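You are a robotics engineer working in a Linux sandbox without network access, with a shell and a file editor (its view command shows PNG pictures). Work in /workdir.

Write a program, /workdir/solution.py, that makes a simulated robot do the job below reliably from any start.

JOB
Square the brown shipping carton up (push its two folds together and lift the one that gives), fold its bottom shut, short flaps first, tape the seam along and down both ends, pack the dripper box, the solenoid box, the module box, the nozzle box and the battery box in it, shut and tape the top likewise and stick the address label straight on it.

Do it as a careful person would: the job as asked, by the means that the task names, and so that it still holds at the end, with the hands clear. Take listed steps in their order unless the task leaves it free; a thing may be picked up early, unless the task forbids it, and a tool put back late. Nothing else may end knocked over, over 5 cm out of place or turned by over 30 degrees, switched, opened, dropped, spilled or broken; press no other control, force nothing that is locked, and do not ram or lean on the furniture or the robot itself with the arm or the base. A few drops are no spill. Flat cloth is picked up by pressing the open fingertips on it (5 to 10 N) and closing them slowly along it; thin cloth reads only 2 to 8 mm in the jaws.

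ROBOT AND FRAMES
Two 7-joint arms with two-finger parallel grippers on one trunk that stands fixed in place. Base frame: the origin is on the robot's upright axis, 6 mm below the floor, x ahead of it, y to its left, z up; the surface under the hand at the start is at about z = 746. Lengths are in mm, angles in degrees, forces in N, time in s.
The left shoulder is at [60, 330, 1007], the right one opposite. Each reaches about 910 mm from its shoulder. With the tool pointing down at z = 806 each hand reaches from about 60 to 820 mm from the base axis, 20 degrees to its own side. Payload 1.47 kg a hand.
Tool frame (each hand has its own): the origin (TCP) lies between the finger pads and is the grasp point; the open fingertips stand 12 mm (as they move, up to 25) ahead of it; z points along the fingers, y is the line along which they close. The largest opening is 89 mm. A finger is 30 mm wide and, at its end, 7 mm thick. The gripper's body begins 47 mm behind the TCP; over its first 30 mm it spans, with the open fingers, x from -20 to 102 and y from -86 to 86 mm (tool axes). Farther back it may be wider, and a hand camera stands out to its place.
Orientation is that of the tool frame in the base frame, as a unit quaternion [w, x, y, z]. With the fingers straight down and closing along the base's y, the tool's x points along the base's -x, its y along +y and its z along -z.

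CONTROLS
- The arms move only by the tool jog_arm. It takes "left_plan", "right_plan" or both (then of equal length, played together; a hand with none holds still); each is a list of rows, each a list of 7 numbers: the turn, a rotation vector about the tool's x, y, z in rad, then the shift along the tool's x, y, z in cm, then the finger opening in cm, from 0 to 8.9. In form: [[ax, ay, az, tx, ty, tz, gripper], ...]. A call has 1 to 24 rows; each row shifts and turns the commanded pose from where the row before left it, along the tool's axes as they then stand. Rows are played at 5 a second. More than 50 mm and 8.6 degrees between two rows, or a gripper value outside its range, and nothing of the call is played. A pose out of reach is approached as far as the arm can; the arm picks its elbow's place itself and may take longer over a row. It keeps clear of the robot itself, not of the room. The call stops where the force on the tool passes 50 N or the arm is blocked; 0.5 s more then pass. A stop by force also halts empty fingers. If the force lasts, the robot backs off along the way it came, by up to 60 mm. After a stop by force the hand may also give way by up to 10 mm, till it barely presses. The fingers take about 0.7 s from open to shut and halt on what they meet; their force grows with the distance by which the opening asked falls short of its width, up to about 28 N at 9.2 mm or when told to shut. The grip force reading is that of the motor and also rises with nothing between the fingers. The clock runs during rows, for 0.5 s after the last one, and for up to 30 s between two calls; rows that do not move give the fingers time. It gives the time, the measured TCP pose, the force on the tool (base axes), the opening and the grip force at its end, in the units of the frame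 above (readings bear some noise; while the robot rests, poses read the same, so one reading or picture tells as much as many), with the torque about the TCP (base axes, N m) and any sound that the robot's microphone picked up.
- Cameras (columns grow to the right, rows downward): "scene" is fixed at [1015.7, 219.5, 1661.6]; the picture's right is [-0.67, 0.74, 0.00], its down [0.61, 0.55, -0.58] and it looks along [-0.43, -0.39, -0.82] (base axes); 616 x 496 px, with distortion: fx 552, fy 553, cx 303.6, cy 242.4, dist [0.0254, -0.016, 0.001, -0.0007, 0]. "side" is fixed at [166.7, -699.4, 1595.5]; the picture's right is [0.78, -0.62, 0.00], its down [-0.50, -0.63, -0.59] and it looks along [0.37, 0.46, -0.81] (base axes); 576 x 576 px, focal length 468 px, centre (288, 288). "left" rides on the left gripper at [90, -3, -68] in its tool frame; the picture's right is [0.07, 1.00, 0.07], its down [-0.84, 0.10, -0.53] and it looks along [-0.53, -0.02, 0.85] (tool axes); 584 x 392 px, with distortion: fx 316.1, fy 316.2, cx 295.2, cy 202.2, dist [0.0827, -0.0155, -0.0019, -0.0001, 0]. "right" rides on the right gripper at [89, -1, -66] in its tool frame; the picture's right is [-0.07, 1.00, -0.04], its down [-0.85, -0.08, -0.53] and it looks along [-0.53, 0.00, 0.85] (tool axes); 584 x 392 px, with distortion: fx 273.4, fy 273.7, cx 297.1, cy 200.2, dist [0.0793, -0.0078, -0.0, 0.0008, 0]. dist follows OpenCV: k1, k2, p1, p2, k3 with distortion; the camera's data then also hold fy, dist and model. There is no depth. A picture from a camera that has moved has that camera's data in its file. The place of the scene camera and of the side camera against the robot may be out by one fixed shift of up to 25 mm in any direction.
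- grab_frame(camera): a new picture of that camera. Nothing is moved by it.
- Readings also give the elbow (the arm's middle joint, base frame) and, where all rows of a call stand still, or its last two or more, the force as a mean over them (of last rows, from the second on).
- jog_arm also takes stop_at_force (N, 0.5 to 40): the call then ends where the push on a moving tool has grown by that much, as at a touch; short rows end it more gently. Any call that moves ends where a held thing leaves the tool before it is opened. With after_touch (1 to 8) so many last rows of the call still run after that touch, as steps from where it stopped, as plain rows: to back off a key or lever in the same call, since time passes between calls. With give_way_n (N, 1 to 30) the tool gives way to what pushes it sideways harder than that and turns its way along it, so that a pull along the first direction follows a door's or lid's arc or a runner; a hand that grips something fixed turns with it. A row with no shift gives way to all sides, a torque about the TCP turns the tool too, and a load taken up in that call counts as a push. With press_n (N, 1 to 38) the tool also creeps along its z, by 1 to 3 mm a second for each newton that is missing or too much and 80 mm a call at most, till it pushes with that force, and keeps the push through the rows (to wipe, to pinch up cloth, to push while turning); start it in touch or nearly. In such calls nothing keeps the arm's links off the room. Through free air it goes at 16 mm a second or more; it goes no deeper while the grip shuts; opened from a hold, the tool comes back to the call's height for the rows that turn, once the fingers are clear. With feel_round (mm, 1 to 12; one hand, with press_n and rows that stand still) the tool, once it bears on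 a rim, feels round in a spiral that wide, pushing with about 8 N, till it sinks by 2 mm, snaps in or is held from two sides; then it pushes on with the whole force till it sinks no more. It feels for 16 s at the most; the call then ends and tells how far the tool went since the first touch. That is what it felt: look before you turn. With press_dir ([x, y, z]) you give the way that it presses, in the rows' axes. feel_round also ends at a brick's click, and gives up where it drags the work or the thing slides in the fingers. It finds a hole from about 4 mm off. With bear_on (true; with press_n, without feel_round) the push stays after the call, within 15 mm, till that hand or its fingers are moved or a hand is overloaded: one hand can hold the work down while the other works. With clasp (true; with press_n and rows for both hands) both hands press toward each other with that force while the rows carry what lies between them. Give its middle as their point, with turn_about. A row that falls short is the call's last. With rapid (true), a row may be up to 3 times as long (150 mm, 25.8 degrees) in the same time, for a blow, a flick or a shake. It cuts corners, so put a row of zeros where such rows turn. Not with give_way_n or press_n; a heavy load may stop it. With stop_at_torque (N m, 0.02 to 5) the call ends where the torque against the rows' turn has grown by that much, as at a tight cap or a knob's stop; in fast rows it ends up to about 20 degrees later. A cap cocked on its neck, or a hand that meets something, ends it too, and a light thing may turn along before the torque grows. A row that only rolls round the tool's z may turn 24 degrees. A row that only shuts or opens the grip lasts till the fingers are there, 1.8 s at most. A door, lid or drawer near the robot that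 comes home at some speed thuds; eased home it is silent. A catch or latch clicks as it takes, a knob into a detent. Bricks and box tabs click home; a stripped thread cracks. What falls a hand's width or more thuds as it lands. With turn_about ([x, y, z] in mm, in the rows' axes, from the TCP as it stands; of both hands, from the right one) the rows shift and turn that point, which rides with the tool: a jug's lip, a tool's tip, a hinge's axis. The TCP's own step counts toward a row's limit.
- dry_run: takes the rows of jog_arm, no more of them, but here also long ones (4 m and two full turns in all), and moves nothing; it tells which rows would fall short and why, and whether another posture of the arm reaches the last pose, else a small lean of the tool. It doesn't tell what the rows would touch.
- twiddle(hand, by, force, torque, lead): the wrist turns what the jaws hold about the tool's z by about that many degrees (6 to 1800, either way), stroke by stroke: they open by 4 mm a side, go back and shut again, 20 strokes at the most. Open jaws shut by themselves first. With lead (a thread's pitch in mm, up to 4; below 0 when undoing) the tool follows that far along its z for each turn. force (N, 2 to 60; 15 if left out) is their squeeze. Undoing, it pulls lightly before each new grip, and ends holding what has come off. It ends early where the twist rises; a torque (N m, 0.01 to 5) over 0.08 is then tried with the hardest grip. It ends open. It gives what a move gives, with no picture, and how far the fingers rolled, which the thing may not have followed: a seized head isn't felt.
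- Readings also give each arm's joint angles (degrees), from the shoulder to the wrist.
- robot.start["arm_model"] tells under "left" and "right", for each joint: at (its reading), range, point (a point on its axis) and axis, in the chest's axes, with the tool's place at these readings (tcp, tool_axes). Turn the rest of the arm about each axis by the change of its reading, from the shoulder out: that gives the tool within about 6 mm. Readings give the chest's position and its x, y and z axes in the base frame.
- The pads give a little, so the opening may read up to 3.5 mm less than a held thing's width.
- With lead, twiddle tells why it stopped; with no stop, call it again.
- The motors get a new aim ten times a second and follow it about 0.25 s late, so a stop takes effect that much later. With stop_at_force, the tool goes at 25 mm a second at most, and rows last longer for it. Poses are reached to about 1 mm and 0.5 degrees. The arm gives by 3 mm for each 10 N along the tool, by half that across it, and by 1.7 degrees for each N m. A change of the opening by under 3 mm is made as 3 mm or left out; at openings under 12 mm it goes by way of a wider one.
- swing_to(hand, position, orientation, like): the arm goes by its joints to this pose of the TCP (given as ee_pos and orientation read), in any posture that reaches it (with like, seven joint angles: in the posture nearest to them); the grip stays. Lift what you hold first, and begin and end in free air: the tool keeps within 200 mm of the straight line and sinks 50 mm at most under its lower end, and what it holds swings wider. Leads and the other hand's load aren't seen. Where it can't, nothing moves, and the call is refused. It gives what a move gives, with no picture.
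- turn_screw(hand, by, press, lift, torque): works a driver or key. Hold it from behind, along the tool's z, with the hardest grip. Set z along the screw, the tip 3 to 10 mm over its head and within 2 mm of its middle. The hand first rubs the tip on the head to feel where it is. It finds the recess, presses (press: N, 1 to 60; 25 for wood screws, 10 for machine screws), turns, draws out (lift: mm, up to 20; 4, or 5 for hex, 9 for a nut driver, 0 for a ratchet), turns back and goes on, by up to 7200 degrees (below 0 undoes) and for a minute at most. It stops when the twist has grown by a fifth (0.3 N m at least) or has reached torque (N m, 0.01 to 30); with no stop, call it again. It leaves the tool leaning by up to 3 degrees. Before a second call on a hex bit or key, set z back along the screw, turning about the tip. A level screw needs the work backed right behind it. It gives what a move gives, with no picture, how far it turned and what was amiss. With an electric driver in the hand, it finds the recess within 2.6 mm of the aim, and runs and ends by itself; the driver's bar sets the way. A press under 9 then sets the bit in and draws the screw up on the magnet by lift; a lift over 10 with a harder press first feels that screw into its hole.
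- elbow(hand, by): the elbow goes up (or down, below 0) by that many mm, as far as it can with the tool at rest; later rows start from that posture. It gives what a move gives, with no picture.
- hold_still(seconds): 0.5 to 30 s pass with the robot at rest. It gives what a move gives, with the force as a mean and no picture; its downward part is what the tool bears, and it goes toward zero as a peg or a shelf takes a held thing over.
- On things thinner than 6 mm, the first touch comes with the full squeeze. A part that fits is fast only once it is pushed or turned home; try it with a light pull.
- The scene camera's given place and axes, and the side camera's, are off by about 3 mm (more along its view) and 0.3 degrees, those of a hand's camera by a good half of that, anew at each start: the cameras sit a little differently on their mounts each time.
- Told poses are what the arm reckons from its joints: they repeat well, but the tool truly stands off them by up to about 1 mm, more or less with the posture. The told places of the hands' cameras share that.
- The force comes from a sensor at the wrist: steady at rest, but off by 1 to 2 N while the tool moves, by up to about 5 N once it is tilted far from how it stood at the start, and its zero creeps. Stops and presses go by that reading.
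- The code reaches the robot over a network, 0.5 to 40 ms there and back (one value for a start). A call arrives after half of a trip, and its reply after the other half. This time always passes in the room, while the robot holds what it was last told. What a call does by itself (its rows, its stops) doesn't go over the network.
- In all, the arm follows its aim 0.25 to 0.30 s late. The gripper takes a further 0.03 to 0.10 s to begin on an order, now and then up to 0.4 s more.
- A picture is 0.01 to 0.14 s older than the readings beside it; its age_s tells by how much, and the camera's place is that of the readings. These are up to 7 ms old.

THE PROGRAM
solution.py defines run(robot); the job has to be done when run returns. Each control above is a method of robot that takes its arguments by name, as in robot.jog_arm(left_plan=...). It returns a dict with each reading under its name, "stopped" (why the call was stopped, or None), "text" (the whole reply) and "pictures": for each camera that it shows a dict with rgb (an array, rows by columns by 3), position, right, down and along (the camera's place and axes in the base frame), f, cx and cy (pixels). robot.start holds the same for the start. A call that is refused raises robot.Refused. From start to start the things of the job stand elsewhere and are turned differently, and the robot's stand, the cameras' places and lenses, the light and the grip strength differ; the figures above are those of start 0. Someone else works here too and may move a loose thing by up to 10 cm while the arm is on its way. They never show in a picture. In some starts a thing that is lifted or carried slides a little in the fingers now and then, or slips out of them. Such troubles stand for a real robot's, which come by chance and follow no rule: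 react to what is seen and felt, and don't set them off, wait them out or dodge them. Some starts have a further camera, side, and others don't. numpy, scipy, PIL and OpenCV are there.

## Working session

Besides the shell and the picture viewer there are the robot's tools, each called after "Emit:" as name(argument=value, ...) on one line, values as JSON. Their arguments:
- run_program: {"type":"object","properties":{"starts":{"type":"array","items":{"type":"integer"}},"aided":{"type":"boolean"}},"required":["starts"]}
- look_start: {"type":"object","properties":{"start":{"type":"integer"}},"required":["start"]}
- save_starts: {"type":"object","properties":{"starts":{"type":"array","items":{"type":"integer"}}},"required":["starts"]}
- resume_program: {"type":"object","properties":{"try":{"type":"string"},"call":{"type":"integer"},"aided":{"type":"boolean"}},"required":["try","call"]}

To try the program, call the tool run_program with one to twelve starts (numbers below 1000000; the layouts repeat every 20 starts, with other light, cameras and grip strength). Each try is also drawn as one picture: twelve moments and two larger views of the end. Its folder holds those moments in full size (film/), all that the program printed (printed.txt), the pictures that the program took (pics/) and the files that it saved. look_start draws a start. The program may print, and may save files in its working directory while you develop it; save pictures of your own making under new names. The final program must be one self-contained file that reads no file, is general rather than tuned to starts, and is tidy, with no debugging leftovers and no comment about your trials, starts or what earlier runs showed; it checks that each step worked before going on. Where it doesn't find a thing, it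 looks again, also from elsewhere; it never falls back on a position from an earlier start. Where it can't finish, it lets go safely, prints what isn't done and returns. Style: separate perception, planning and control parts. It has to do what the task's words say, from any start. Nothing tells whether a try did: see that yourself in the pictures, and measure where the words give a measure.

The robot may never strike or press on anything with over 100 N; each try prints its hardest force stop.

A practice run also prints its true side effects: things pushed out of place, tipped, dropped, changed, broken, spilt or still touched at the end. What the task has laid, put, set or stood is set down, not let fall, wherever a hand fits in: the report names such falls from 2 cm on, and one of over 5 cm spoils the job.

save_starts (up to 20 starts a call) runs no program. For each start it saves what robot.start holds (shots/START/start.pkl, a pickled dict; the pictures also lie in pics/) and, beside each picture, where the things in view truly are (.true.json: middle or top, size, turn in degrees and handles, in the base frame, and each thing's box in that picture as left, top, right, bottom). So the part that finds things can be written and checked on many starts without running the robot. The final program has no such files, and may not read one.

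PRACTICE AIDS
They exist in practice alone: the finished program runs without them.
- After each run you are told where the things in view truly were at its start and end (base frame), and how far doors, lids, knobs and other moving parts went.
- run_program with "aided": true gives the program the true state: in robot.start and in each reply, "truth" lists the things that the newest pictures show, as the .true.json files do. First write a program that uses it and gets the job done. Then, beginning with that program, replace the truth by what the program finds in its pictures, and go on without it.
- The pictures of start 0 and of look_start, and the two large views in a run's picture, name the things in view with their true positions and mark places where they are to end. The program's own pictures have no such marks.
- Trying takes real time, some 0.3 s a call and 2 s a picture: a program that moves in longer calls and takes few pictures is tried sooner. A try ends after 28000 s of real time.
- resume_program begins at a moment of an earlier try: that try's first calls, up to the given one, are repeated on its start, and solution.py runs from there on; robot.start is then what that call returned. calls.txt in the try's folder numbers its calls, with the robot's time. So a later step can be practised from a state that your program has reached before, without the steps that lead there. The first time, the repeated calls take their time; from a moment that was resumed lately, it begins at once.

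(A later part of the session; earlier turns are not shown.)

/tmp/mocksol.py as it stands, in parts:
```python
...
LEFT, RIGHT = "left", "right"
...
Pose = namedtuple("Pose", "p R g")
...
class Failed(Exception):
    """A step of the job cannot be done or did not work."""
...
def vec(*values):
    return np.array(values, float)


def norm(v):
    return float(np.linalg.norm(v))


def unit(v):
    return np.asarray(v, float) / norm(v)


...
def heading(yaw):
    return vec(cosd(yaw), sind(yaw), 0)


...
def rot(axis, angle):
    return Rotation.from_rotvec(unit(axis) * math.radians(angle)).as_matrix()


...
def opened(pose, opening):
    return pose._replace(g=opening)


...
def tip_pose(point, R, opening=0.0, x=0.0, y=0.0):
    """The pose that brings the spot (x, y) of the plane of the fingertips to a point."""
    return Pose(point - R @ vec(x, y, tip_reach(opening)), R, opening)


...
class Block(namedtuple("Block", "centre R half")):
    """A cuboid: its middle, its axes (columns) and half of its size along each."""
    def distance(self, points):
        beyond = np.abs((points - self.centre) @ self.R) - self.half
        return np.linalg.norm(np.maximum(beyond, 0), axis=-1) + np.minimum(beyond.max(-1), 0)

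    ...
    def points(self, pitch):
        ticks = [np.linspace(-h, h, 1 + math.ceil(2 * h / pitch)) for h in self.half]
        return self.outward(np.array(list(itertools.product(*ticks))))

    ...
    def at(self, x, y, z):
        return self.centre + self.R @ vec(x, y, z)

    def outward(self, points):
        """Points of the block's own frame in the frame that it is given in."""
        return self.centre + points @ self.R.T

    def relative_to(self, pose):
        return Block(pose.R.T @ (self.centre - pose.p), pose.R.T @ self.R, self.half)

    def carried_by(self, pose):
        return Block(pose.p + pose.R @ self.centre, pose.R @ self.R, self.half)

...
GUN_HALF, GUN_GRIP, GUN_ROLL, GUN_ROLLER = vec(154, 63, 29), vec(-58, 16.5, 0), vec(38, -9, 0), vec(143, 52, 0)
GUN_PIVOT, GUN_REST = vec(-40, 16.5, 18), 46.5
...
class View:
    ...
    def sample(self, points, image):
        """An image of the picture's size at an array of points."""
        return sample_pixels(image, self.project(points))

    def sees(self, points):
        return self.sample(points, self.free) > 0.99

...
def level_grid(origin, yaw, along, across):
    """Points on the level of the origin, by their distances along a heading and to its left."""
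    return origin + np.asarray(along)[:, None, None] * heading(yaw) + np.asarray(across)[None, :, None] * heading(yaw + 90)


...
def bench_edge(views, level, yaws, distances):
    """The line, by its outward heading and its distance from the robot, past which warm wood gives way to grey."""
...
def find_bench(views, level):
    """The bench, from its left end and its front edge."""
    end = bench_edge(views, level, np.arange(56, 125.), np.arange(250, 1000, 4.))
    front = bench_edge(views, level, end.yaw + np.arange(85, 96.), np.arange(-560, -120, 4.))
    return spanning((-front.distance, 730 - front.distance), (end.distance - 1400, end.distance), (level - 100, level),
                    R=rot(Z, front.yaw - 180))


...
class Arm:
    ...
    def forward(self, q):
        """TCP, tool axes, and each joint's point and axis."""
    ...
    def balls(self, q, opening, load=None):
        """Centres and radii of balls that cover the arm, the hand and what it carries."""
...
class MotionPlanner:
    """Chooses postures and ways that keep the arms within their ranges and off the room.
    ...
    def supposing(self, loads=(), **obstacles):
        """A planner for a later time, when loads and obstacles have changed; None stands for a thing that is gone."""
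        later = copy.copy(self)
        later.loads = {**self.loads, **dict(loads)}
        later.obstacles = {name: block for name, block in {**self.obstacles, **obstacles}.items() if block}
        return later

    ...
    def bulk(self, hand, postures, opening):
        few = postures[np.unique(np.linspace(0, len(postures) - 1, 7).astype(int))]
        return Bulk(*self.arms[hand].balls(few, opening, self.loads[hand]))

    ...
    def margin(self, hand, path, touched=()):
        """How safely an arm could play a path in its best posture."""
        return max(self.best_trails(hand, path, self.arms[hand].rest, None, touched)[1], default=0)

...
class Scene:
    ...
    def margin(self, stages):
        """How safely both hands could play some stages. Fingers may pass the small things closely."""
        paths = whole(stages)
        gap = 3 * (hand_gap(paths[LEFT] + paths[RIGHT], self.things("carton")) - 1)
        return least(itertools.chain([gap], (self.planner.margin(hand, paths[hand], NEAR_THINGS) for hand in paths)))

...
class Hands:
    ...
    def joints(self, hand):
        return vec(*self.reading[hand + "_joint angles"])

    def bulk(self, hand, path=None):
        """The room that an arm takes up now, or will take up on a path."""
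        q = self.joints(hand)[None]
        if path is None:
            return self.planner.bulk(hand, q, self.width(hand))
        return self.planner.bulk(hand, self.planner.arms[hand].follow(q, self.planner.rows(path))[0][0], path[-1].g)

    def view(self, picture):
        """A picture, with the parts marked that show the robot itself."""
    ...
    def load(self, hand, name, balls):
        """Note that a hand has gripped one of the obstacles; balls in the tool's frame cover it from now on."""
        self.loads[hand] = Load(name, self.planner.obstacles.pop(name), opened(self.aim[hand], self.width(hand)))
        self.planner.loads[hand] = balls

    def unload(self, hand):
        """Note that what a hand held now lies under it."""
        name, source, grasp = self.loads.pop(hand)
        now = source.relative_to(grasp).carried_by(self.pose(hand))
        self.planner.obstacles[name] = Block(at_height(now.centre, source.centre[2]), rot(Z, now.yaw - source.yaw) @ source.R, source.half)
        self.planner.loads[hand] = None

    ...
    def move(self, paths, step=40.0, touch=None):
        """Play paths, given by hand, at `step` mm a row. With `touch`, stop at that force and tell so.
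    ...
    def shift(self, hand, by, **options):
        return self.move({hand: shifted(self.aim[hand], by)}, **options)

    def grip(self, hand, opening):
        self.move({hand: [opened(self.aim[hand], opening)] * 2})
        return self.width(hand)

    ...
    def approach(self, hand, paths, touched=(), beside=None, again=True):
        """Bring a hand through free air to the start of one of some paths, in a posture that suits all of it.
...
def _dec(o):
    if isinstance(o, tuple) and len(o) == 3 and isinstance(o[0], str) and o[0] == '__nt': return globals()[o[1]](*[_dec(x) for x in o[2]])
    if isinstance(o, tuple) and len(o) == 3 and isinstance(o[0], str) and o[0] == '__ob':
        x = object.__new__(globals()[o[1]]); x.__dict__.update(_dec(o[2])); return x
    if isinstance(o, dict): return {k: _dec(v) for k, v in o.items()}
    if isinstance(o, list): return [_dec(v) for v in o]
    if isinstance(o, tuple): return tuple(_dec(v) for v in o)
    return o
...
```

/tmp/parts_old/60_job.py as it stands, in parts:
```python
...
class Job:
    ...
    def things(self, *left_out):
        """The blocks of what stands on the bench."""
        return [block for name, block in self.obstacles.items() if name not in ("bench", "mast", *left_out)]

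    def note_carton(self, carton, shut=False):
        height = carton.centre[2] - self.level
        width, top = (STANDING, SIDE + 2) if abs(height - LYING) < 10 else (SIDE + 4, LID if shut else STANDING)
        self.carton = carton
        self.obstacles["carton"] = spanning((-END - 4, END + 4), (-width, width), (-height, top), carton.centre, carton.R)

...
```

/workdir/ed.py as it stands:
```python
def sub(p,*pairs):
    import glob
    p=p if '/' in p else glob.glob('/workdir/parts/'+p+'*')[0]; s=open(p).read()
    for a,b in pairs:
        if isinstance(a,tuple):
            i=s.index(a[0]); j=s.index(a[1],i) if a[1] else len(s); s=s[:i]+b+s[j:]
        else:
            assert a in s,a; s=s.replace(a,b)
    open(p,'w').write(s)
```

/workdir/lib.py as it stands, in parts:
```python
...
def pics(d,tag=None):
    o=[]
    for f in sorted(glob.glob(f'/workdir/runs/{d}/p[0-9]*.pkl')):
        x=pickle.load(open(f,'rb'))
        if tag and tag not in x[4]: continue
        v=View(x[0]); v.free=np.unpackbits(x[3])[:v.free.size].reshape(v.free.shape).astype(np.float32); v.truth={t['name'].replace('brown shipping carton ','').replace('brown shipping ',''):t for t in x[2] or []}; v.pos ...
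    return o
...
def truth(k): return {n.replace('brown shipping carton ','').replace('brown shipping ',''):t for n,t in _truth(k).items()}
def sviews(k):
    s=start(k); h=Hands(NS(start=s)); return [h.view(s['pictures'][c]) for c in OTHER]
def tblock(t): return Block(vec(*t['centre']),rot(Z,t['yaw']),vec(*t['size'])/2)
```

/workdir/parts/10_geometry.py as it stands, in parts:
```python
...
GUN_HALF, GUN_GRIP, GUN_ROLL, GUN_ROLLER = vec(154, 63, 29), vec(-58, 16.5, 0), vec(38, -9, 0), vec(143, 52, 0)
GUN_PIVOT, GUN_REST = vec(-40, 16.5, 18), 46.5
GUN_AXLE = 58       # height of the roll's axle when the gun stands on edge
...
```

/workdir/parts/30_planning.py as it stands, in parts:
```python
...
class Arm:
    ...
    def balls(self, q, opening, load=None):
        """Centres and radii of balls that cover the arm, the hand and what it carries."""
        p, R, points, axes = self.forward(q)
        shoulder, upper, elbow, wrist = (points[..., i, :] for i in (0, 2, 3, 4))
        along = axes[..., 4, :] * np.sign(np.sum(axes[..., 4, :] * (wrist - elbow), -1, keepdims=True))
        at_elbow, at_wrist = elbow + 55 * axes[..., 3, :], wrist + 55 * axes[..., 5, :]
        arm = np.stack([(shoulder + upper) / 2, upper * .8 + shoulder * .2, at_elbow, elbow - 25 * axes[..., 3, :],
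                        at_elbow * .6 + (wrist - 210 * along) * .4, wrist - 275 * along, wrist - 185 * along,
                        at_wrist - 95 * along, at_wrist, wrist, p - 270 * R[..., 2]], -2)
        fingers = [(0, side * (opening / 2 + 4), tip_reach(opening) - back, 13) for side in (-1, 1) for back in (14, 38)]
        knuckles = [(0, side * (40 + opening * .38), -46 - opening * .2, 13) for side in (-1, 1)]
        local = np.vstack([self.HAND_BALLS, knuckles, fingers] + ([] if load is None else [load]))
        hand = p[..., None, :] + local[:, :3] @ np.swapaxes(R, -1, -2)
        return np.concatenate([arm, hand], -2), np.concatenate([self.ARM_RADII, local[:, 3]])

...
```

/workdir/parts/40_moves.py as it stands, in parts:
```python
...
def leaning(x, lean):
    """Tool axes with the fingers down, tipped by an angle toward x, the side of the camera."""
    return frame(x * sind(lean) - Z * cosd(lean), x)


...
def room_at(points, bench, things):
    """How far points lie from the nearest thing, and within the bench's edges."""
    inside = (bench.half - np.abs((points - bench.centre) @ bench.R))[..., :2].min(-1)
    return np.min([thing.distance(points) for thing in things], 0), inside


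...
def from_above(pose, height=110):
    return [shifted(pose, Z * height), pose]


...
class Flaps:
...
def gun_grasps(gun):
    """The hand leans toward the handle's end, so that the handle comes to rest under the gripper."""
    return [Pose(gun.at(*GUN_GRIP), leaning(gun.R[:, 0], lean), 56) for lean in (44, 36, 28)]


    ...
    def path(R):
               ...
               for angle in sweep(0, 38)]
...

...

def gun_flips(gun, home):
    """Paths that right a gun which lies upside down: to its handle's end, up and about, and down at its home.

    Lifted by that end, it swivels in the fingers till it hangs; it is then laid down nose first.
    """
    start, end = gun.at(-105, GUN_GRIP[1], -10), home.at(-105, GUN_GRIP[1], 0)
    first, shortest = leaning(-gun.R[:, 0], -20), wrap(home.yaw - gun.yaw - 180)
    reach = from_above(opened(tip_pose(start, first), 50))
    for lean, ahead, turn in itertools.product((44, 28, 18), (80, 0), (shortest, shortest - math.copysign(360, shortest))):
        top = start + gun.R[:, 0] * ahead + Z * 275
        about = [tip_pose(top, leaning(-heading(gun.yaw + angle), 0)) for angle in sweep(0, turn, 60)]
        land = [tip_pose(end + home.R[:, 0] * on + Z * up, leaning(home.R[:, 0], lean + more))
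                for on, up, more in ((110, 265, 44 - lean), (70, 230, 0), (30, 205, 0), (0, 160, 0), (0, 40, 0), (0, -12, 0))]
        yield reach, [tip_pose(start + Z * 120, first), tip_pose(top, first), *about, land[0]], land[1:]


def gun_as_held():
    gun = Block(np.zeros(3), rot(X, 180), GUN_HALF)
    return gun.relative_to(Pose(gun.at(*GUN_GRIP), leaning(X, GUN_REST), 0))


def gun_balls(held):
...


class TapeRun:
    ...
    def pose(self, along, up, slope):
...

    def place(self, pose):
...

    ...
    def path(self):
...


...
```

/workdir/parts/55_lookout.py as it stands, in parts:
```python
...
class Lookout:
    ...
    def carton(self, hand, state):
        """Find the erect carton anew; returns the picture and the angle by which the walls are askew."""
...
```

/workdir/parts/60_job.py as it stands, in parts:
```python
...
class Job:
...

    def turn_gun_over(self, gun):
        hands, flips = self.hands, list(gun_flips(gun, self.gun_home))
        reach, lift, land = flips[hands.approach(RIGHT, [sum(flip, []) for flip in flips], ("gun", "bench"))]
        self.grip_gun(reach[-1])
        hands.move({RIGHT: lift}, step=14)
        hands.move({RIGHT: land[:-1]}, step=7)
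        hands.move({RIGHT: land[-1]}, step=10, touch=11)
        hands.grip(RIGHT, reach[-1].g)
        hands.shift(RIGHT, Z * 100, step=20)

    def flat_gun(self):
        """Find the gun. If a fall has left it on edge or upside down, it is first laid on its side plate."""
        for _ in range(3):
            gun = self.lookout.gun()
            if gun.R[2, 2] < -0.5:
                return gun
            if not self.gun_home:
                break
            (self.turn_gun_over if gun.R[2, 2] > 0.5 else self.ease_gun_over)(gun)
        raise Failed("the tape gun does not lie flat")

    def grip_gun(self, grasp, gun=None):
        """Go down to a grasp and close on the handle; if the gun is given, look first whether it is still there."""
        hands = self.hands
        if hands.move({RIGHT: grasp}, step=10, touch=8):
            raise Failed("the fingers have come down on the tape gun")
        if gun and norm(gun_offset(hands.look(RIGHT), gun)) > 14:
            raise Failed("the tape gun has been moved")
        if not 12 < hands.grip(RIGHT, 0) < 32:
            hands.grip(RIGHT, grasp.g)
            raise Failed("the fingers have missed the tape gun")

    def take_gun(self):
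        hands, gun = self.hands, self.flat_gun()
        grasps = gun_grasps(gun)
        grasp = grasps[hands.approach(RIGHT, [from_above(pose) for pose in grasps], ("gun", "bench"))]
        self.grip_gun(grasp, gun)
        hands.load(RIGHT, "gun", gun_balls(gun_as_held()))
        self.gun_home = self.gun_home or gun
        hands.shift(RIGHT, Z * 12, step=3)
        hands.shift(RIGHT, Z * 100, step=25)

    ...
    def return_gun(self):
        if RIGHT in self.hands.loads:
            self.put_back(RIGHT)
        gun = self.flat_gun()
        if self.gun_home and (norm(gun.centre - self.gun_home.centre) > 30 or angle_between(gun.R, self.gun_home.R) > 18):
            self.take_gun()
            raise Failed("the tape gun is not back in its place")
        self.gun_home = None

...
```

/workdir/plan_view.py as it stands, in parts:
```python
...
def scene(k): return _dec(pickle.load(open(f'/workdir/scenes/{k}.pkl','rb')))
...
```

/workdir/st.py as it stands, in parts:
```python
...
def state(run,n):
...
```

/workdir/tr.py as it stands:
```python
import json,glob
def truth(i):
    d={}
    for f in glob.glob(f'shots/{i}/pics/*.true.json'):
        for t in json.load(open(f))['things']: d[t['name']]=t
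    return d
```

```bash
cd /workdir; cat > t_edge.py <<'E'
from lib import *
import os
ks=sorted(int(k) for k in os.listdir('shots')); res={}
for k in ks:
    vs=sviews(k); t=truth(k); level=t['carton']['centre'][2]-2
    try:
        b=find_bench(vs,level); e=bench_edge(vs,level,np.arange(56,125.),np.arange(250,1000,4.))
        L=tblock(t['address label']); res[k]=vec(e.yaw-90-L.yaw, e.distance-L.centre@heading(e.yaw), b.yaw-L.yaw, (b.centre-L.centre)@b.R[:,0])
    except Failed: res[k]=np.full(4,999.)
bad=0
for l in range(20):
    a=np.array([res[k] for k in ks if k%20==l]); m=np.median(a,0)
    for k in ks:
        if k%20==l and (np.abs(res[k]-m)>(3,12,3,15)).any(): print(k,res[k]-m); bad+=1
print(bad,'of',len(ks))
E
time python3 t_edge.py; cat > /tmp/a.py <<'E'
import sys; sys.path.insert(0,'/workdir')
from lib import *
import os
rows=[]
for k in sorted(int(k) for k in os.listdir('shots')):
    t=truth(k); level=t['carton']['centre'][2]-2; v0=sviews(k%20); t0=truth(k%20); b=find_bench(v0,t0['carton']['centre'][2]-2)
    L0,L=tblock(t0['address label']),tblock(t['address label']); b=b.relative_to(Pose(L0.centre,L0.R,0)).carried_by(Pose(L.centre,L.R,0))
    for v in sviews(k):
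        def w(x,y):
            P=b.outward(np.array([(a,c,50) for a in np.linspace(*x,15) for c in np.linspace(*y,15)])); s=v.sees(P)
            return np.percentile(v.sample(P,v.tones)[s][:,1:].sum(-1),50) if s.sum()>15 else np.nan
        rows.append((k,w((-355,-335),(-600,680)),w((-480,-380),(-300,680)),w((-300,300),(715,800))))
a=np.array(rows); np.set_printoptions(precision=2)
for i,n in enumerate(('wood','floor','wall'),1): print(n,np.nanpercentile(a[:,i],(0,5,25,50,75,95,100)))
print('wood-floor',np.nanpercentile(a[:,1]-a[:,2],(0,5,50,95,100)),'wood-wall',np.nanpercentile(a[:,1]-a[:,3],(0,5,50,95,100)),'wall-floor',np.nanpercentile(a[:,3]-a[:,2],(0,5,50,95,100)))
E
python3 /tmp/a.py
```

```text
Traceback (most recent call last):
  File "/workdir/t_edge.py", line 5, in <module>
    vs=sviews(k); t=truth(k); level=t['carton']['centre'][2]-2
                                    ~^^^^^^^^^^
KeyError: 'carton'

real	0m38.118s
user	0m37.623s
sys	0m0.244s
Traceback (most recent call last):
  File "/tmp/a.py", line 6, in <module>
    t=truth(k); level=t['carton']['centre'][2]-2; v0=sviews(k%20); t0=truth(k%20); b=find_bench(v0,t0['carton']['centre'][2]-2)
                                                                                     ~~~~~~~~~~^^^^^^^^^^^^^^^^^^^^^^^^^^^^^^^^
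  File "<string>", line 333, in find_bench
  File "<string>", line 326, in bench_edge
lib.Failed: an edge of the bench is not to be seen
```

```bash
cd /workdir && cat > t_edge.py <<'E'
from lib import *
import os
ks=sorted(int(k) for k in os.listdir('shots')); res={}; T=[]
for k in ks:
    vs=sviews(k); t=truth(k); L=tblock(t['address label']); level=L.centre[2]-76
    try:
        e=bench_edge(vs,level,np.arange(56,125.),np.arange(250,1000,4.))
        res[k]=vec(e.yaw-90-L.yaw, e.distance-L.centre@heading(e.yaw))
    except Failed: res[k]=np.full(2,999.)
    T.append((k,vs,L,level))
bad=0; M={}
for l in range(20):
    a=np.array([res[k] for k in ks if k%20==l]); m=M[l]=np.median(a,0)
    for k in ks:
        if k%20==l and (np.abs(res[k]-m)>(3,12)).any(): print(k,res[k]-m,end='; '); bad+=1
print(bad,'of',len(ks)); rows=[]
for k,vs,L,level in T:
    yaw=M[k%20][0]+90+L.yaw; d=M[k%20][1]+L.centre@heading(yaw)
    for v in vs:
        def w(a,b,p):
            P=level_grid(Z*level,yaw,np.arange(d+a,d+b,4.),np.arange(-1000,-420,8)); s=v.sees(P)
            return np.percentile(v.sample(P,v.tones)[s][:,1:].sum(-1),p) if s.sum()>25 else np.nan
        rows.append((k,w(-40,-10,50),w(15,60,50),w(15,200,99),np.percentile(v.tones[v.free>0][:,1:].sum(-1),10)))
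a=np.array(rows); np.set_printoptions(precision=2); P=(0,5,50,95,100)
for n,x in (('wood',a[:,1]),('wall',a[:,2]),('wallmax',a[:,3]),('p10',a[:,4]),('wood-wall',a[:,1]-a[:,2]),('wood-p10',a[:,1]-a[:,4]),('wallmax-p10',a[:,3]-a[:,4])): print(n,np.nanpercentile(x,P))
E
python3 t_edge.py
```

```text
91 [ -24.  -550.3]; 1 of 100
wood [0.17 0.24 0.37 0.58 0.65]
wall [-0.14 -0.08  0.04  0.17  0.26]
wallmax [-0.09 -0.04  0.08  0.21  0.42]
p10 [-0.11 -0.05  0.06  0.19  0.4 ]
wood-wall [0.2  0.23 0.33 0.49 0.55]
wood-p10 [0.19 0.23 0.32 0.46 0.55]
wallmax-p10 [-0.03 -0.01  0.03  0.09  0.25]
```

```bash
cd /workdir && cat > t_bench.py <<'E'
from st import *
import os
seen=set()
for d in sorted(os.listdir('runs')):
    k=int(d.split('start')[1])
    if int(d[:3])<52 or k in seen: continue
    vs=[v for v in pics(d,'survey')] 
    if len(vs)<4: continue
    seen.add(k); h,c=state(d,15 if k==91 else 30); b=find_bench(vs,c.level); o=c.bench
    b2=find_bench(vs[2:],c.level) if k%20 in (99,) else b
    e=vec(b.yaw-o.yaw,*((b.centre-o.centre)@o.R)[:2])
    if np.abs(e).max()>5: print(k,len(vs),round(b.yaw),e)
print(len(seen))
E
python3 - <<'E'
from ed import sub
sub('20',('''            total += (np.clip(warmth[:-3] - beyond[3:], 0, 0.15) * (seen[:-3] & seen[3:] & (beyond[3:] < 0.3))).sum(1)
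''','''            grey = beyond < min(np.percentile(view.tones[view.free > 0, 1:].sum(-1), 10) + 0.16, 0.33)
            total += (np.clip(warmth[:-3] - beyond[3:], 0, 0.15) * (seen[:-3] & seen[3:] & grey[3:])).sum(1)
'''))
E
python3 t_edge.py | head -1; python3 t_bench.py
```

```text
0 of 100
42 5 2 [ 0.  0. -8.]
45 6 1 [ 0.  0. -8.]
46 5 -2 [ 0. -0. 12.]
56 10 12 [ 0. -4. -8.]
47 5 -4 [ 0. -0.  8.]
73 5 9 [ -1.    4.8 -11.9]
91 6 -16 [ 21.   61.6 346.4]
28
```

```bash
cd /workdir && W=150 ./tr 069_76 449 456; python3 st.py 069_start76 454 | cut -c1-200; python3 st.py 069_start76 654 | cut -c1-200; grep -n "class TapeRun" -A62 parts/40_moves.py | tail -56; grep -n "def taping" -A14 parts/45_scene.py
```

```text
#449 t806 lay_tape.bear | r [427.3 125.8 977.3] F[-0.6 4.1 -2.8] w22.0 {'heard': 'rip'}
#450 t807 lay_tape.bear | r [427.5 125. 977.6] F[-0.8 4.9 -2.6] w22.0 
#451 t807 lay_tape.bear | r [427.8 124. 978.4] F[-0.8 5.6 -2.1] w22.5 
#452 t808 lay_tape.bear | r [427.6 123.6 978.5] F[-0.6 5.9 -2. ] w22.5 
#453 t810 lay_tape.move | r [427.1 123.7 953.9] F[-0.7 5.4 -2.6] w22.5 {'heard': 'rip'}
#454 t810 lay_tape.move | r [426.3 138.2 951.5] F[ 0.3 0.1 -3.9] w22.0 {'right hand out of reach, approached as far as the arm can': 'row 2 (row 2: th
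#455 t813 clear_hands.withdraw | l [525.6 -22.9 996.2] F[ 0.9 -1.1 -1.9] w0.0 
#456 t814 clear_hands.withdraw | r [ 426.5 138.8 1006.4] F[ 0.2 0.2 -4. ] w22.0 
left [-33.1  63.8  68.3 103.9  -2.1  46.2 -94. ] elbow [ 321.8  466.6 1073.3] wrist [ 452.6  337.4 1078.8] self 143 other -5 {'carton': (3, 25)}
right [  66.5   32.9    7.6   89.7  -63.7   85.9 -113.6] elbow [  82.1 -125.1 1228.9] wrist [ 184.6   25.9 1206.1] self 165 other -5 {'mast': (30, 2), 'bench': (33, 29), 'carton': (-12, 29)}
left [-39.6  84.5  81.8 106.1 -34.1  50.8 -72.9] elbow [317.4 485.6 973.7] wrist [ 452.8  365.5 1006.3] self 147 other -4 {'carton': (4, 25)}
right [  64.    33.9   13.6   89.2  -64.9   90.3 -111.7] elbow [  86.4 -125.9 1229.2] wrist [ 180.8   29.8 1203.2] self 165 other -4 {'mast': (33, 2), 'bench': (30, 29), 'carton': (-7, 29)}
292-    WALL, TAB, STEEP, SHALLOW = END + 14, -42.0, 85, 42
293-
294-    def __init__(self, carton, held):
295-        self.carton, self.held = carton, held
296-        self.ahead = -carton.R[:, 0]
297-
298-    def pose(self, along, up, slope):
299-        x = -self.ahead * cosd(slope) - Z * sind(slope)
300-        y = self.ahead * sind(slope) - Z * cosd(slope)
301-        R = np.column_stack([x, y, np.cross(x, y)])
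302-        return self.held.carrier(self.carton.at(-along, 0, LID + up) - R @ GUN_ROLLER, R)
303-
304-    def place(self, pose):
305-        offset = self.held.carried_by(pose).at(*GUN_ROLLER) - self.carton.at(0, 0, LID)
306-        return offset @ self.ahead, offset[2]
307-
308-    def lead_in(self):
309-        return [self.pose(-self.WALL - gap, up, self.STEEP) for gap, up in ((55, 40), (30, self.TAB), (7, self.TAB))]
310-
311-    def climb(self, wall):
312-        places = ((wall, -2), (wall + 4, 4), (wall + 12, 7), (-85, 7))
313-        return [self.pose(along, up, self.STEEP) for along, up in places]
314-
315-    def first_half(self):
316-        return [self.pose(along, 7, self.STEEP) for along in np.linspace(-85, 10, 5)]
317-
318-    def second_half(self):
319-        return [self.pose(*place) for place in np.linspace((10, 7, self.STEEP), (100, 7, self.SHALLOW), 8)]
320-
321-    def round_edge(self, top):
322-        places = ((111, top), (120, top + 4), (129, top + 1), (137, top - 8), (137, -18))
323-        return [self.pose(along, up, self.SHALLOW) for along, up in places]
324-
325-    def descent(self, wall):
326-        return [self.pose(wall, self.TAB, self.SHALLOW)]
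327-
328-    def cut(self):
329-        """Raising the handle while going back over the carton draws the blade through the tape."""
330-        return [self.pose(*place) for place in ((150, self.TAB, self.SHALLOW), (150, -20, self.SHALLOW), (165, 30, self.SHALLOW),
331-                                                (150, 70, self.STEEP), (-60, 80, self.STEEP))]
332-
333-    def path(self):
334-        return (self.lead_in() + self.climb(-self.WALL) + self.first_half() + self.second_half() + self.round_edge(4)
335-                + self.descent(self.WALL) + self.cut())
336-
337-
338-class Packing:
339-    """Where the next box goes: three into corners, one where room is left, the last onto the lowest.
340-
341-    Between the raised flaps the upright hand fits only near the middle. So it reaches a corner rolled
342-    to one side, and sets the box down on a long edge, from which it settles flat.
343-    """
344-
345-    FLOOR, ROOM = 6 - LID, vec(END - 10, SIDE - 10)
346-
347-    def __init__(self, carton, packed):
119:    def taping(self, carton):
120-        """The margin that holding and taping leave the arms at a place of the carton, and the right arm's bulk."""
121-        gone = dict.fromkeys(BOX_SIZES if carton.centre[2] - self.level < LYING else ())
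122-        planner = self.planner.supposing({RIGHT: gun_balls(gun_as_held())}, gun=None, carton=carton, **gone)
123-        return planner.pairing(Flaps(carton).left_path(), TapeRun(carton, gun_as_held()).path(),
124-                               planner.arms[RIGHT].rest, (*NEAR_CARTON, LEFT, RIGHT))
125-
126-    def work_places(self, height):
127-        """Free places for the erect carton, from the one that suits two arms best on."""
128-        things, ring = self.things("carton"), Block(np.zeros(3), np.eye(3), vec(END + 12, STANDING, 0)).points(25)
129-
130-        def suits(place):
131-            carton = carton_at(place, self.level + 20, place[2])
132-            return (room_at(carton.corners(), self.bench, things[:1])[1].min() > 5
133-                    and room_at(carton.centre + ring @ carton.R.T, self.bench, things)[0].min() > 12)
```

```bash
cd /workdir; cat recs.py; cat > t_gap.py <<'E'
from st import *
from plan_view import _dec
for d in sorted(x.split('/')[-1] for g in sys.argv[1:] for x in glob.glob('runs/'+g)):
    f=open(f'runs/{d}/st2.pkl','rb'); pickle.load(f); best={}
    try:
        while True:
            n,rec=pickle.load(f); aim,T,S,s0,ob,lo,rd,js=_dec(rec)
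            if lo[RIGHT] is None or len(lo[RIGHT])!=5: continue
            P=MotionPlanner(s0); (C,r),(D,s)=(P.arms[h].balls(vec(*rd[h+'_joint angles']),rd[h+'_width']) for h in (LEFT,RIGHT))
            g=np.linalg.norm(C[:,None]-D,axis=-1)-r[:,None]-s; k=n//250
            best[k]=min(best.get(k,(999,)),(round(g.min()),n,*map(int,np.unravel_index(g.argmin(),g.shape))))
    except EOFError: pass
    print(d[9:],*best.values())
E
python3 t_gap.py '069*' '066*' '062*'; grep -n "class Flaps" -A22 parts/40_moves.py
```

```text
import pickle
from lib import *
def records(run):
    f=open(f'/workdir/runs/{run}/st2.pkl','rb'); pickle.load(f); o={}
    try:
        while True:
            x=pickle.load(f); o[x[0]]=x[1]
    except EOFError: pass
    return o
def rpose(rec,h):
    rd=rec[6]; w,x,y,z=rd[h+'_orientation']; return Pose(vec(*rd[h+'_ee_pos']),Rotation.from_quat([x,y,z,w]).as_matrix(),rd[h+'_width'])
44 (55, 159, 9, 25) (50, 438, 9, 23) (58, 535, 9, 25)
47 (57, 140, 9, 25) (51, 407, 9, 23)
49 (51, 132, 3, 10)
63 (375, 129, 23, 19)
69 (55, 140, 3, 10) (50, 426, 8, 25)
70 (53, 159, 9, 25) (54, 435, 9, 25)
71 (50, 185, 3, 10)
73 (56, 138, 19, 25) (52, 409, 3, 10)
75 (53, 166, 9, 25)
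76 (43, 146, 3, 10) (42, 454, 0, 10) (53, 543, 19, 25)
78 (55, 153, 19, 25) (250, 458, 19, 22)
91
167:class Flaps:
168-    """Paths for folding the upper flaps of the carton and for holding them shut.
169-
170-    A push from the side would only shove the light carton away. So a fingertip bears down on the
171-    flap's edge, which pins the carton, and leads it inward till the flap can be pressed from above.
172-    Each such path begins over the edge, and its second pose is on the edge.
173-    """
174-
175-    def __init__(self, carton):
176-        self.carton = carton
177-        self.u, self.n = carton.R[:, 0], carton.R[:, 1]
178-        self.low = leaning(self.u * cosd(33) - self.n * sind(33), 55)
179-
180-    def point(self, out, angle, radius, along=0):
181-        """A point of the flap of the wall that faces `out`."""
182-        reach, hinge = (END, SHORT_HINGE) if abs(out @ self.u) > 0.5 else (SIDE, LONG_HINGE)
183-        return self.carton.at(along, 0, hinge) + out * (reach - 1) + (Z * cosd(angle) - out * sind(angle)) * radius
184-
185-    def on_face(self, out, angle, R, along=0):
186-        normal = out * cosd(angle) + Z * sind(angle)
187-        return touching(self.point(out, angle, 60, along) + 2 * normal, normal, R)
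188-
189-    def by_edge(self, out, along, turn_at):
```

```bash
cd /workdir && cat > /tmp/a.py <<'E'
import sys; sys.path.insert(0,'/workdir')
from st import *
for d,n in (('069_start76',158),('069_start76',454),('069_start76',560),('069_start76',654),('069_start75',175),('069_start78',170)):
    h,c=state(d,n); (C,r,_),(D,s,_)=h.bulk(LEFT),h.bulk(RIGHT); C,D=C[0],D[0]
    g=np.linalg.norm(C[:,None]-D,axis=-1)-r[:,None]-s
    o=[(int(i),int(j),round(g[i,j])) for i,j in zip(*np.unravel_index(np.argsort(g,None),g.shape))]
    print(d[9:],n,o[:2],[x for x in o if x[1]<27][:4],c.carton.centre[:2].round(),round(c.carton.yaw))
    if n==454: print(C[:11].round().tolist(),D[8:11].round().tolist(),h.planner.arms[LEFT].forward(h.joints(LEFT))[2].round().tolist())
E
python3 /tmp/a.py; grep -l "meet the other arm" runs/*/printed.txt
```

```text
76 158 [(22, 27, -7), (12, 27, -4)] [(3, 10, 67), (0, 10, 72), (9, 23, 72), (14, 23, 72)] [ 471. -120.] -80
76 454 [(12, 27, -5), (22, 27, -4)] [(0, 10, 42), (0, 18, 53), (9, 23, 60), (9, 25, 63)] [ 468. -122.] -81
[[170.0, 402.0, 1072.0], [236.0, 445.0, 1111.0], [322.0, 467.0, 1073.0], [310.0, 424.0, 1140.0], [370.0, 423.0, 1080.0], [413.0, 408.0, 1117.0], [453.0, 337.0, 1079.0], [502.0, 297.0, 995.0], [544.0, 222.0, 954.0], [535.0, 192.0, 1000.0], [613.0, 181.0, 1009.0]] [[190.0, 160.0, 1067.0], [224.0, 177.0, 1107.0], [218.0, 252.0, 1080.0]] [[60.0, 330.0, 1007.0], [60.0, 330.0, 1007.0], [280.0, 473.0, 1137.0], [314.0, 437.0, 1119.0], [535.0, 192.0, 1000.0], [535.0, 192.0, 1000.0], [574.0, 91.0, 941.0]]
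76 560 [(12, 27, -3), (22, 27, -2)] [(0, 10, 53), (9, 23, 62), (0, 18, 62), (9, 25, 62)] [ 450. -127.] -81
76 654 [(12, 27, -4), (22, 27, -3)] [(0, 10, 61), (9, 25, 66), (9, 23, 67), (0, 18, 69)] [ 446. -128.] -82
75 175 [(22, 27, -8), (12, 27, -6)] [(9, 25, 68), (9, 23, 68), (14, 23, 73), (9, 26, 73)] [ 486. -167.] -80
78 170 [(22, 27, -9), (12, 27, -6)] [(9, 25, 70), (9, 23, 70), (14, 23, 71), (9, 26, 75)] [ 436. -285.] -86
runs/069_start76/printed.txt
```

```bash
cd /workdir && cat > /tmp/a.py <<'E'
import sys; sys.path.insert(0,'/workdir')
from st import *
for d,n in (('069_start76',453),('069_start76',454),('069_start76',560),('069_start76',654),('069_start76',158)):
    h,c=state(d,n); A,B=(h.planner.arms[k].forward(h.joints(k)) for k in (LEFT,RIGHT))
    def segs(F): P=[F[2][0],F[2][3],F[2][4],F[2][6],F[0]]; return [np.linspace(a,b,30) for a,b in zip(P,P[1:])]
    print(n,h.pose(RIGHT).p.round(),[[round(distance.cdist(a,b).min()) for b in segs(B)[2:]] for a in segs(A)], h.joints(LEFT).round())
    g=h.loads[RIGHT]; g=g.source.relative_to(g.grasp).carried_by(h.pose(RIGHT)); C,r,_=h.bulk(LEFT)
    print('   cam-left',(np.linalg.norm(C[0]-h.bulk(RIGHT)[0][0][19],axis=1)-r).min().round(),'gun box',(g.distance(C[0])-r).min().round(), 'left tcp in carton',((h.pose(LEFT).p-c.carton.centre)@c.carton.R).round())
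E
python3 /tmp/a.py; W=100 ./tr 069_76 559 560;  W=100 ./tr 069_76 653 654
```

```text
453 [427. 124. 954.] [[227, 237], [173, 135], [225, 128], [291, 150]] [-33.  64.  68. 104.  -2.  46. -94.]
   cam-left 198.0 gun box 22.0 left tcp in carton [-90.  73.  71.]
454 [426. 138. 952.] [[209, 223], [164, 130], [226, 126], [297, 155]] [-33.  64.  68. 104.  -2.  46. -94.]
   cam-left 194.0 gun box 21.0 left tcp in carton [-90.  73.  71.]
560 [409. 139. 951.] [[214, 222], [177, 131], [233, 128], [300, 158]] [-38.  74.  76. 107. -20.  46. -82.]
   cam-left 197.0 gun box 21.0 left tcp in carton [-89.  73.  71.]
654 [408. 139. 948.] [[217, 224], [185, 135], [238, 131], [299, 157]] [-40.  84.  82. 106. -34.  51. -73.]
   cam-left 203.0 gun box 21.0 left tcp in carton [-91.  73.  71.]
158 [ 429.  120. 1040.] [[227, 231], [156, 139], [224, 132], [290, 150]] [-32.  47.  66. 102.  17.  54. -99.]
   cam-left 201.0 gun box 26.0 left tcp in carton [-90.  75.  72.]
#559 t964 lay_tape.move | r [410.2 118.7 954. ] F[-0.8 5.1 -2.6] w22.5 
#560 t965 lay_tape.move | r [408.6 139.4 951.4] F[ 0.3 -0.1 -4. ] w22.0 {'right hand out of reach, a
#653 t1103 lay_tape.move | r [408.9 120.5 950.2] F[-0.7 5.3 -2. ] w22.5 
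#654 t1104 lay_tape.move | r [407.9 139. 947.9] F[ 0.3 -0.3 -3.8] w22.0 {'right hand out of reach, a
```

```bash
cd /workdir && cat > /tmp/a.py <<'E'
import sys; sys.path.insert(0,'/workdir')
from st import *
for d,n in (('069_start76',453),('069_start76',454),('069_start76',560),('069_start76',654),('069_start76',158)):
    h,c=state(d,n); A=h.planner.arms[LEFT].forward(h.joints(LEFT)); D,s,_=h.bulk(RIGHT); D=D[0]
    u=unit(A[2][2]-A[2][0]); F=np.column_stack([u,A[3][1],np.cross(u,A[3][1])])
    print(n,[(j,((D[j]-A[2][0])@F).round().astype(int).tolist(),int(s[j])) for j in (8,9,10,18)])
E
python3 /tmp/a.py; grep -n "ARM_RADII" parts/*.py parts_dev/*.py mock.py | cut -c1-110
```

```text
453 [(8, [36, -231, 55], 58), (9, [88, -234, 74], 54), (10, [106, -168, 35], 50), (18, [108, -175, 28], 46)]
454 [(8, [41, -213, 47], 58), (9, [93, -217, 66], 54), (10, [113, -151, 26], 50), (18, [114, -159, 20], 46)]
560 [(8, [4, -202, 64], 58), (9, [52, -209, 91], 54), (10, [82, -146, 53], 50), (18, [84, -154, 47], 46)]
654 [(8, [-12, -199, 61], 58), (9, [30, -206, 95], 54), (10, [69, -146, 62], 50), (18, [72, -154, 57], 46)]
158 [(8, [103, -230, 97], 58), (9, [157, -239, 105], 54), (10, [174, -172, 66], 50), (18, [174, -180, 59], 46)]
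parts/30_planning.py:11:    ARM_RADII = vec(65, 62, 65, 60, 50, 52, 50, 48, 58, 54, 50)
parts/30_planning.py:82:        return np.concatenate([arm, hand], -2), np.concatenate([self.ARM_RADII, local[
parts/30_planning.py:86:        n = len(self.ARM_RADII)
parts/30_planning.py:137:        arm, links = self.arms[hand], len(Arm.ARM_RADII)
parts/50_control.py:59:            view.cover(Block(centres[0, i], view.axes.T, vec(1, 1, 0.5) * radii[i]) for
```

```bash
cd /workdir && python3 - <<'E'
from ed import sub
sub('30',("ARM_RADII = vec(65, 62,","ARM_RADII = vec(62, 65, 62,"),
("""        arm = np.stack([(shoulder + upper) / 2, upper * .8 + shoulder * .2, at_elbow, elbow - 25 * axes[..., 3, :],
""","""        arm = np.stack([shoulder * .72 + upper * .28 - 50 * axes[..., 1, :], (shoulder + upper) / 2,
                        upper * .8 + shoulder * .2, at_elbow, elbow - 25 * axes[..., 3, :],
"""))
s=open('parts/40_moves.py').read(); a=s.index('def gun_flips'); b=s.index('def gun_as_held')
s=s[:a]+'''def gun_hoists(gun):
    """Paths on which the gun is gripped by its butt and lifted, so that it swivels in the fingers till it hangs.

    Each comes with the side to which the hand has to face when it lays the gun down on its plate.
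    """
    butt, ahead = gun.at(*GUN_HOIST) - Z * 10, gun.R[:, 0]
    for side, lean, on in itertools.product((1, -1), (20, 0, -20, 40, -40), (80, 0)):
        facing = -side * np.sign(gun.R[2, 2])
        R = leaning(facing * ahead, facing * lean)
        yield side, [*from_above(opened(tip_pose(butt, R), 50)), tip_pose(butt + Z * 120, R),
                     tip_pose(butt + ahead * on + Z * 285, leaning(facing * ahead, 0))]


def gun_landings(place, side):
    """Paths on which the hanging gun is laid down, nose first."""
    butt, ahead = place.at(*GUN_HOIST), place.R[:, 0]
    return [[tip_pose(butt + ahead * on + Z * up, leaning(side * ahead, side * (44 if up > 250 else lean)))
             for on, up in ((110, 265), (70, 230), (30, 205), (0, 160), (0, 40), (0, -12))] for lean in (44, 28, 18)]


def gun_hanging(side):
    R = np.column_stack([Z, -side * Y, side * X])
    return Block(-R @ GUN_HOIST, R, GUN_HALF)


'''+s[b:]; open('parts/40_moves.py','w').write(s)
s=open('parts/60_job.py').read(); a=s.index('    def turn_gun_over'); b=s.index('    def grip_gun')
s=s[:a]+'''    def lay_gun_anew(self, gun):
        hands, hoists = self.hands, list(gun_hoists(gun))
        side, (_, grasp, *lift) = hoists[hands.approach(RIGHT, [path for _, path in hoists], ("gun", "bench"))]
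        self.grip_gun(grasp)
        hands.load(RIGHT, "gun", gun_balls(gun_hanging(side)))
        hands.move({RIGHT: lift}, step=14)
        landings = gun_landings(self.gun_home, side) + gun_landings(gun, -side * np.sign(gun.R[2, 2]))
        _, *descent, rest = landings[hands.approach(RIGHT, landings, ("bench",))]
        hands.move({RIGHT: descent}, step=7)
        hands.move({RIGHT: rest}, step=10, touch=11)
        hands.unload(RIGHT)
        self.scene.obstacles["gun"] = self.gun_home
        hands.grip(RIGHT, grasp.g)
        hands.shift(RIGHT, Z * 100, step=20)

    def approach_gun(self):
        """Bring the hand over the gun; returns the gun and the grasp. If a fall has left it lying badly, that is mended first."""
        for _ in range(3):
            gun = self.lookout.gun()
            if gun.R[2, 2] < -0.5:
                grasps = gun_grasps(gun)
                with contextlib.suppress(NoWay):
                    return gun, grasps[self.hands.approach(RIGHT, [from_above(pose) for pose in grasps], ("gun", "bench"))]
            if not self.gun_home:
                break
            (self.lay_gun_anew if abs(gun.R[2, 2]) > 0.5 else self.ease_gun_over)(gun)
        raise Failed("the tape gun does not lie so that it can be taken")

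'''+s[b:]; open('parts/60_job.py','w').write(s)
sub('60',("""        hands, gun = self.hands, self.flat_gun()
        grasps = gun_grasps(gun)
        grasp = grasps[hands.approach(RIGHT, [from_above(pose) for pose in grasps], ("gun", "bench"))]
""","""        hands, (gun, grasp) = self.hands, self.approach_gun()
"""),("        gun = self.flat_gun()\n","        gun = self.lookout.gun()\n"))
sub('10',("GUN_PIVOT, GUN_REST = vec(-40, 16.5, 18), 46.5","GUN_HOIST, GUN_PIVOT, GUN_REST = vec(-105, 16.5, 0), vec(-40, 16.5, 18), 46.5"))
E
grep -n "def leaning" -A5 parts/*.py | cut -d- -f3-; cat > t_hoist.py <<'E'
from st import *
g=Block(np.zeros(3),rot(X,180),GUN_HALF)
for side in (1,-1): print(np.allclose(g.relative_to(Pose(g.at(*GUN_HOIST),leaning(side*X,side*90),0)).R,gun_hanging(side).R,atol=1e-6),end=' ')
rs=np.random.default_rng(1)
for d in ('069_start75','069_start76','069_start78','066_start69','066_start70','066_start71','066_start73','062_start44','062_start47','062_start63'):
    h,c=state(d,90); P=h.planner; home=c.obstacles['gun']; c.note_carton(c.carton,True)
    land={s:[round(P.supposing({RIGHT:gun_balls(gun_hanging(s))},gun=None).margin(RIGHT,p,('bench',))) for p in gun_landings(home,s)] for s in (1,-1)}
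    out=[]
    while len(out)<12:
        p=home.centre+(c.carton.centre-home.centre)*(1,1,0)*rs.uniform(0,.7)+rs.normal(0,70,3)*(1,1,0); gun=Block(p,rot(Z,rs.uniform(0,360))@rot(X,rs.choice((0,180))),GUN_HALF)
        a,b=room_at(gun.points(30),c.bench,c.things('gun'))
        if a.min()<0 or b.min()<-60: continue
        Q=P.supposing(gun=gun); out.append(next((i for i,(s,p) in enumerate(gun_hoists(gun)) if Q.margin(RIGHT,p,('gun','bench'))>0),'-'))
    print(d[9:],home.centre[:2].round(),round(home.yaw),land,*out)
E
time python3 t_hoist.py
```

```text
parts/40_moves.py:22:def leaning(x, lean):
    """Tool axes with the fingers down, tipped by an angle toward x, the side of the camera."""
    return frame(x * sind(lean) - Z * cosd(lean), x)


def viewing_poses(target, reach, direction, near):
False False 75 [ 425. -528.] -64 {1: [22, 17, 24], -1: [0, 17, 24]} 0 0 0 0 0 0 0 0 0 0 0 0
76 [ 664. -308.] 82 {1: [43, 42, 40], -1: [43, 42, 40]} 0 0 0 0 2 0 0 - 0 0 - -
78 [ 393. -748.] 49 {1: [30, 42, 43], -1: [30, 42, 43]} 0 2 0 2 0 0 0 1 0 0 0 0
69 [ 468. -638.] -31 {1: [21, 32, 42], -1: [21, 32, 42]} 0 0 0 0 2 0 0 0 0 0 1 0
70 [ 791. -448.] -21 {1: [48, 47, 38], -1: [48, 47, 35]} - 0 - - - - - 1 - 0 - -
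71 [ 596. -587.] 8 {1: [52, 46, 50], -1: [53, 48, 51]} - 0 0 - 0 0 - 0 0 0 0 0
73 [ 702. -431.] -25 {1: [0, 41, 48], -1: [0, 41, 48]} - 4 0 - 0 - - 2 0 0 0 2
44 [ 438. -554.] -26 {1: [0, 10, 20], -1: [2, 23, 20]} 0 0 0 0 2 0 0 0 0 2 2 0
47 [ 557. -487.] 19 {1: [46, 49, 52], -1: [46, 48, 51]} 0 0 0 0 0 2 0 0 0 0 0 4
63 [ 631. -431.] 71 {1: [39, 39, 39], -1: [39, 39, 39]} 0 0 0 0 4 0 0 2 0 0 0 0
real	0m19.345s
user	0m19.408s
sys	0m0.072s
```

```bash
cd /workdir && sed -i 's/side\*90/side*89.9/; s/atol=1e-6/atol=1e-2/' t_hoist.py; python3 t_hoist.py | head -1 | cut -c1-12; grep -n "flat_gun\|turn_gun_over" parts_dev/*.py mock.py | cut -c1-80; ./mk 60 61 62 63 64 65 66 67 68 69 70 71 72 73 74 75 76 77 78 79; UNTIL=tape ./b "" 069_start75 406 069_start78 476
```

```text
False False 
parts_dev/x1.py:12:    j.turn_gun_over(Block(g.at(0, 33, 0), rot(Z, g.yaw), GUN_
75 ok ['left hand out of reach'] 
20 of 20
```

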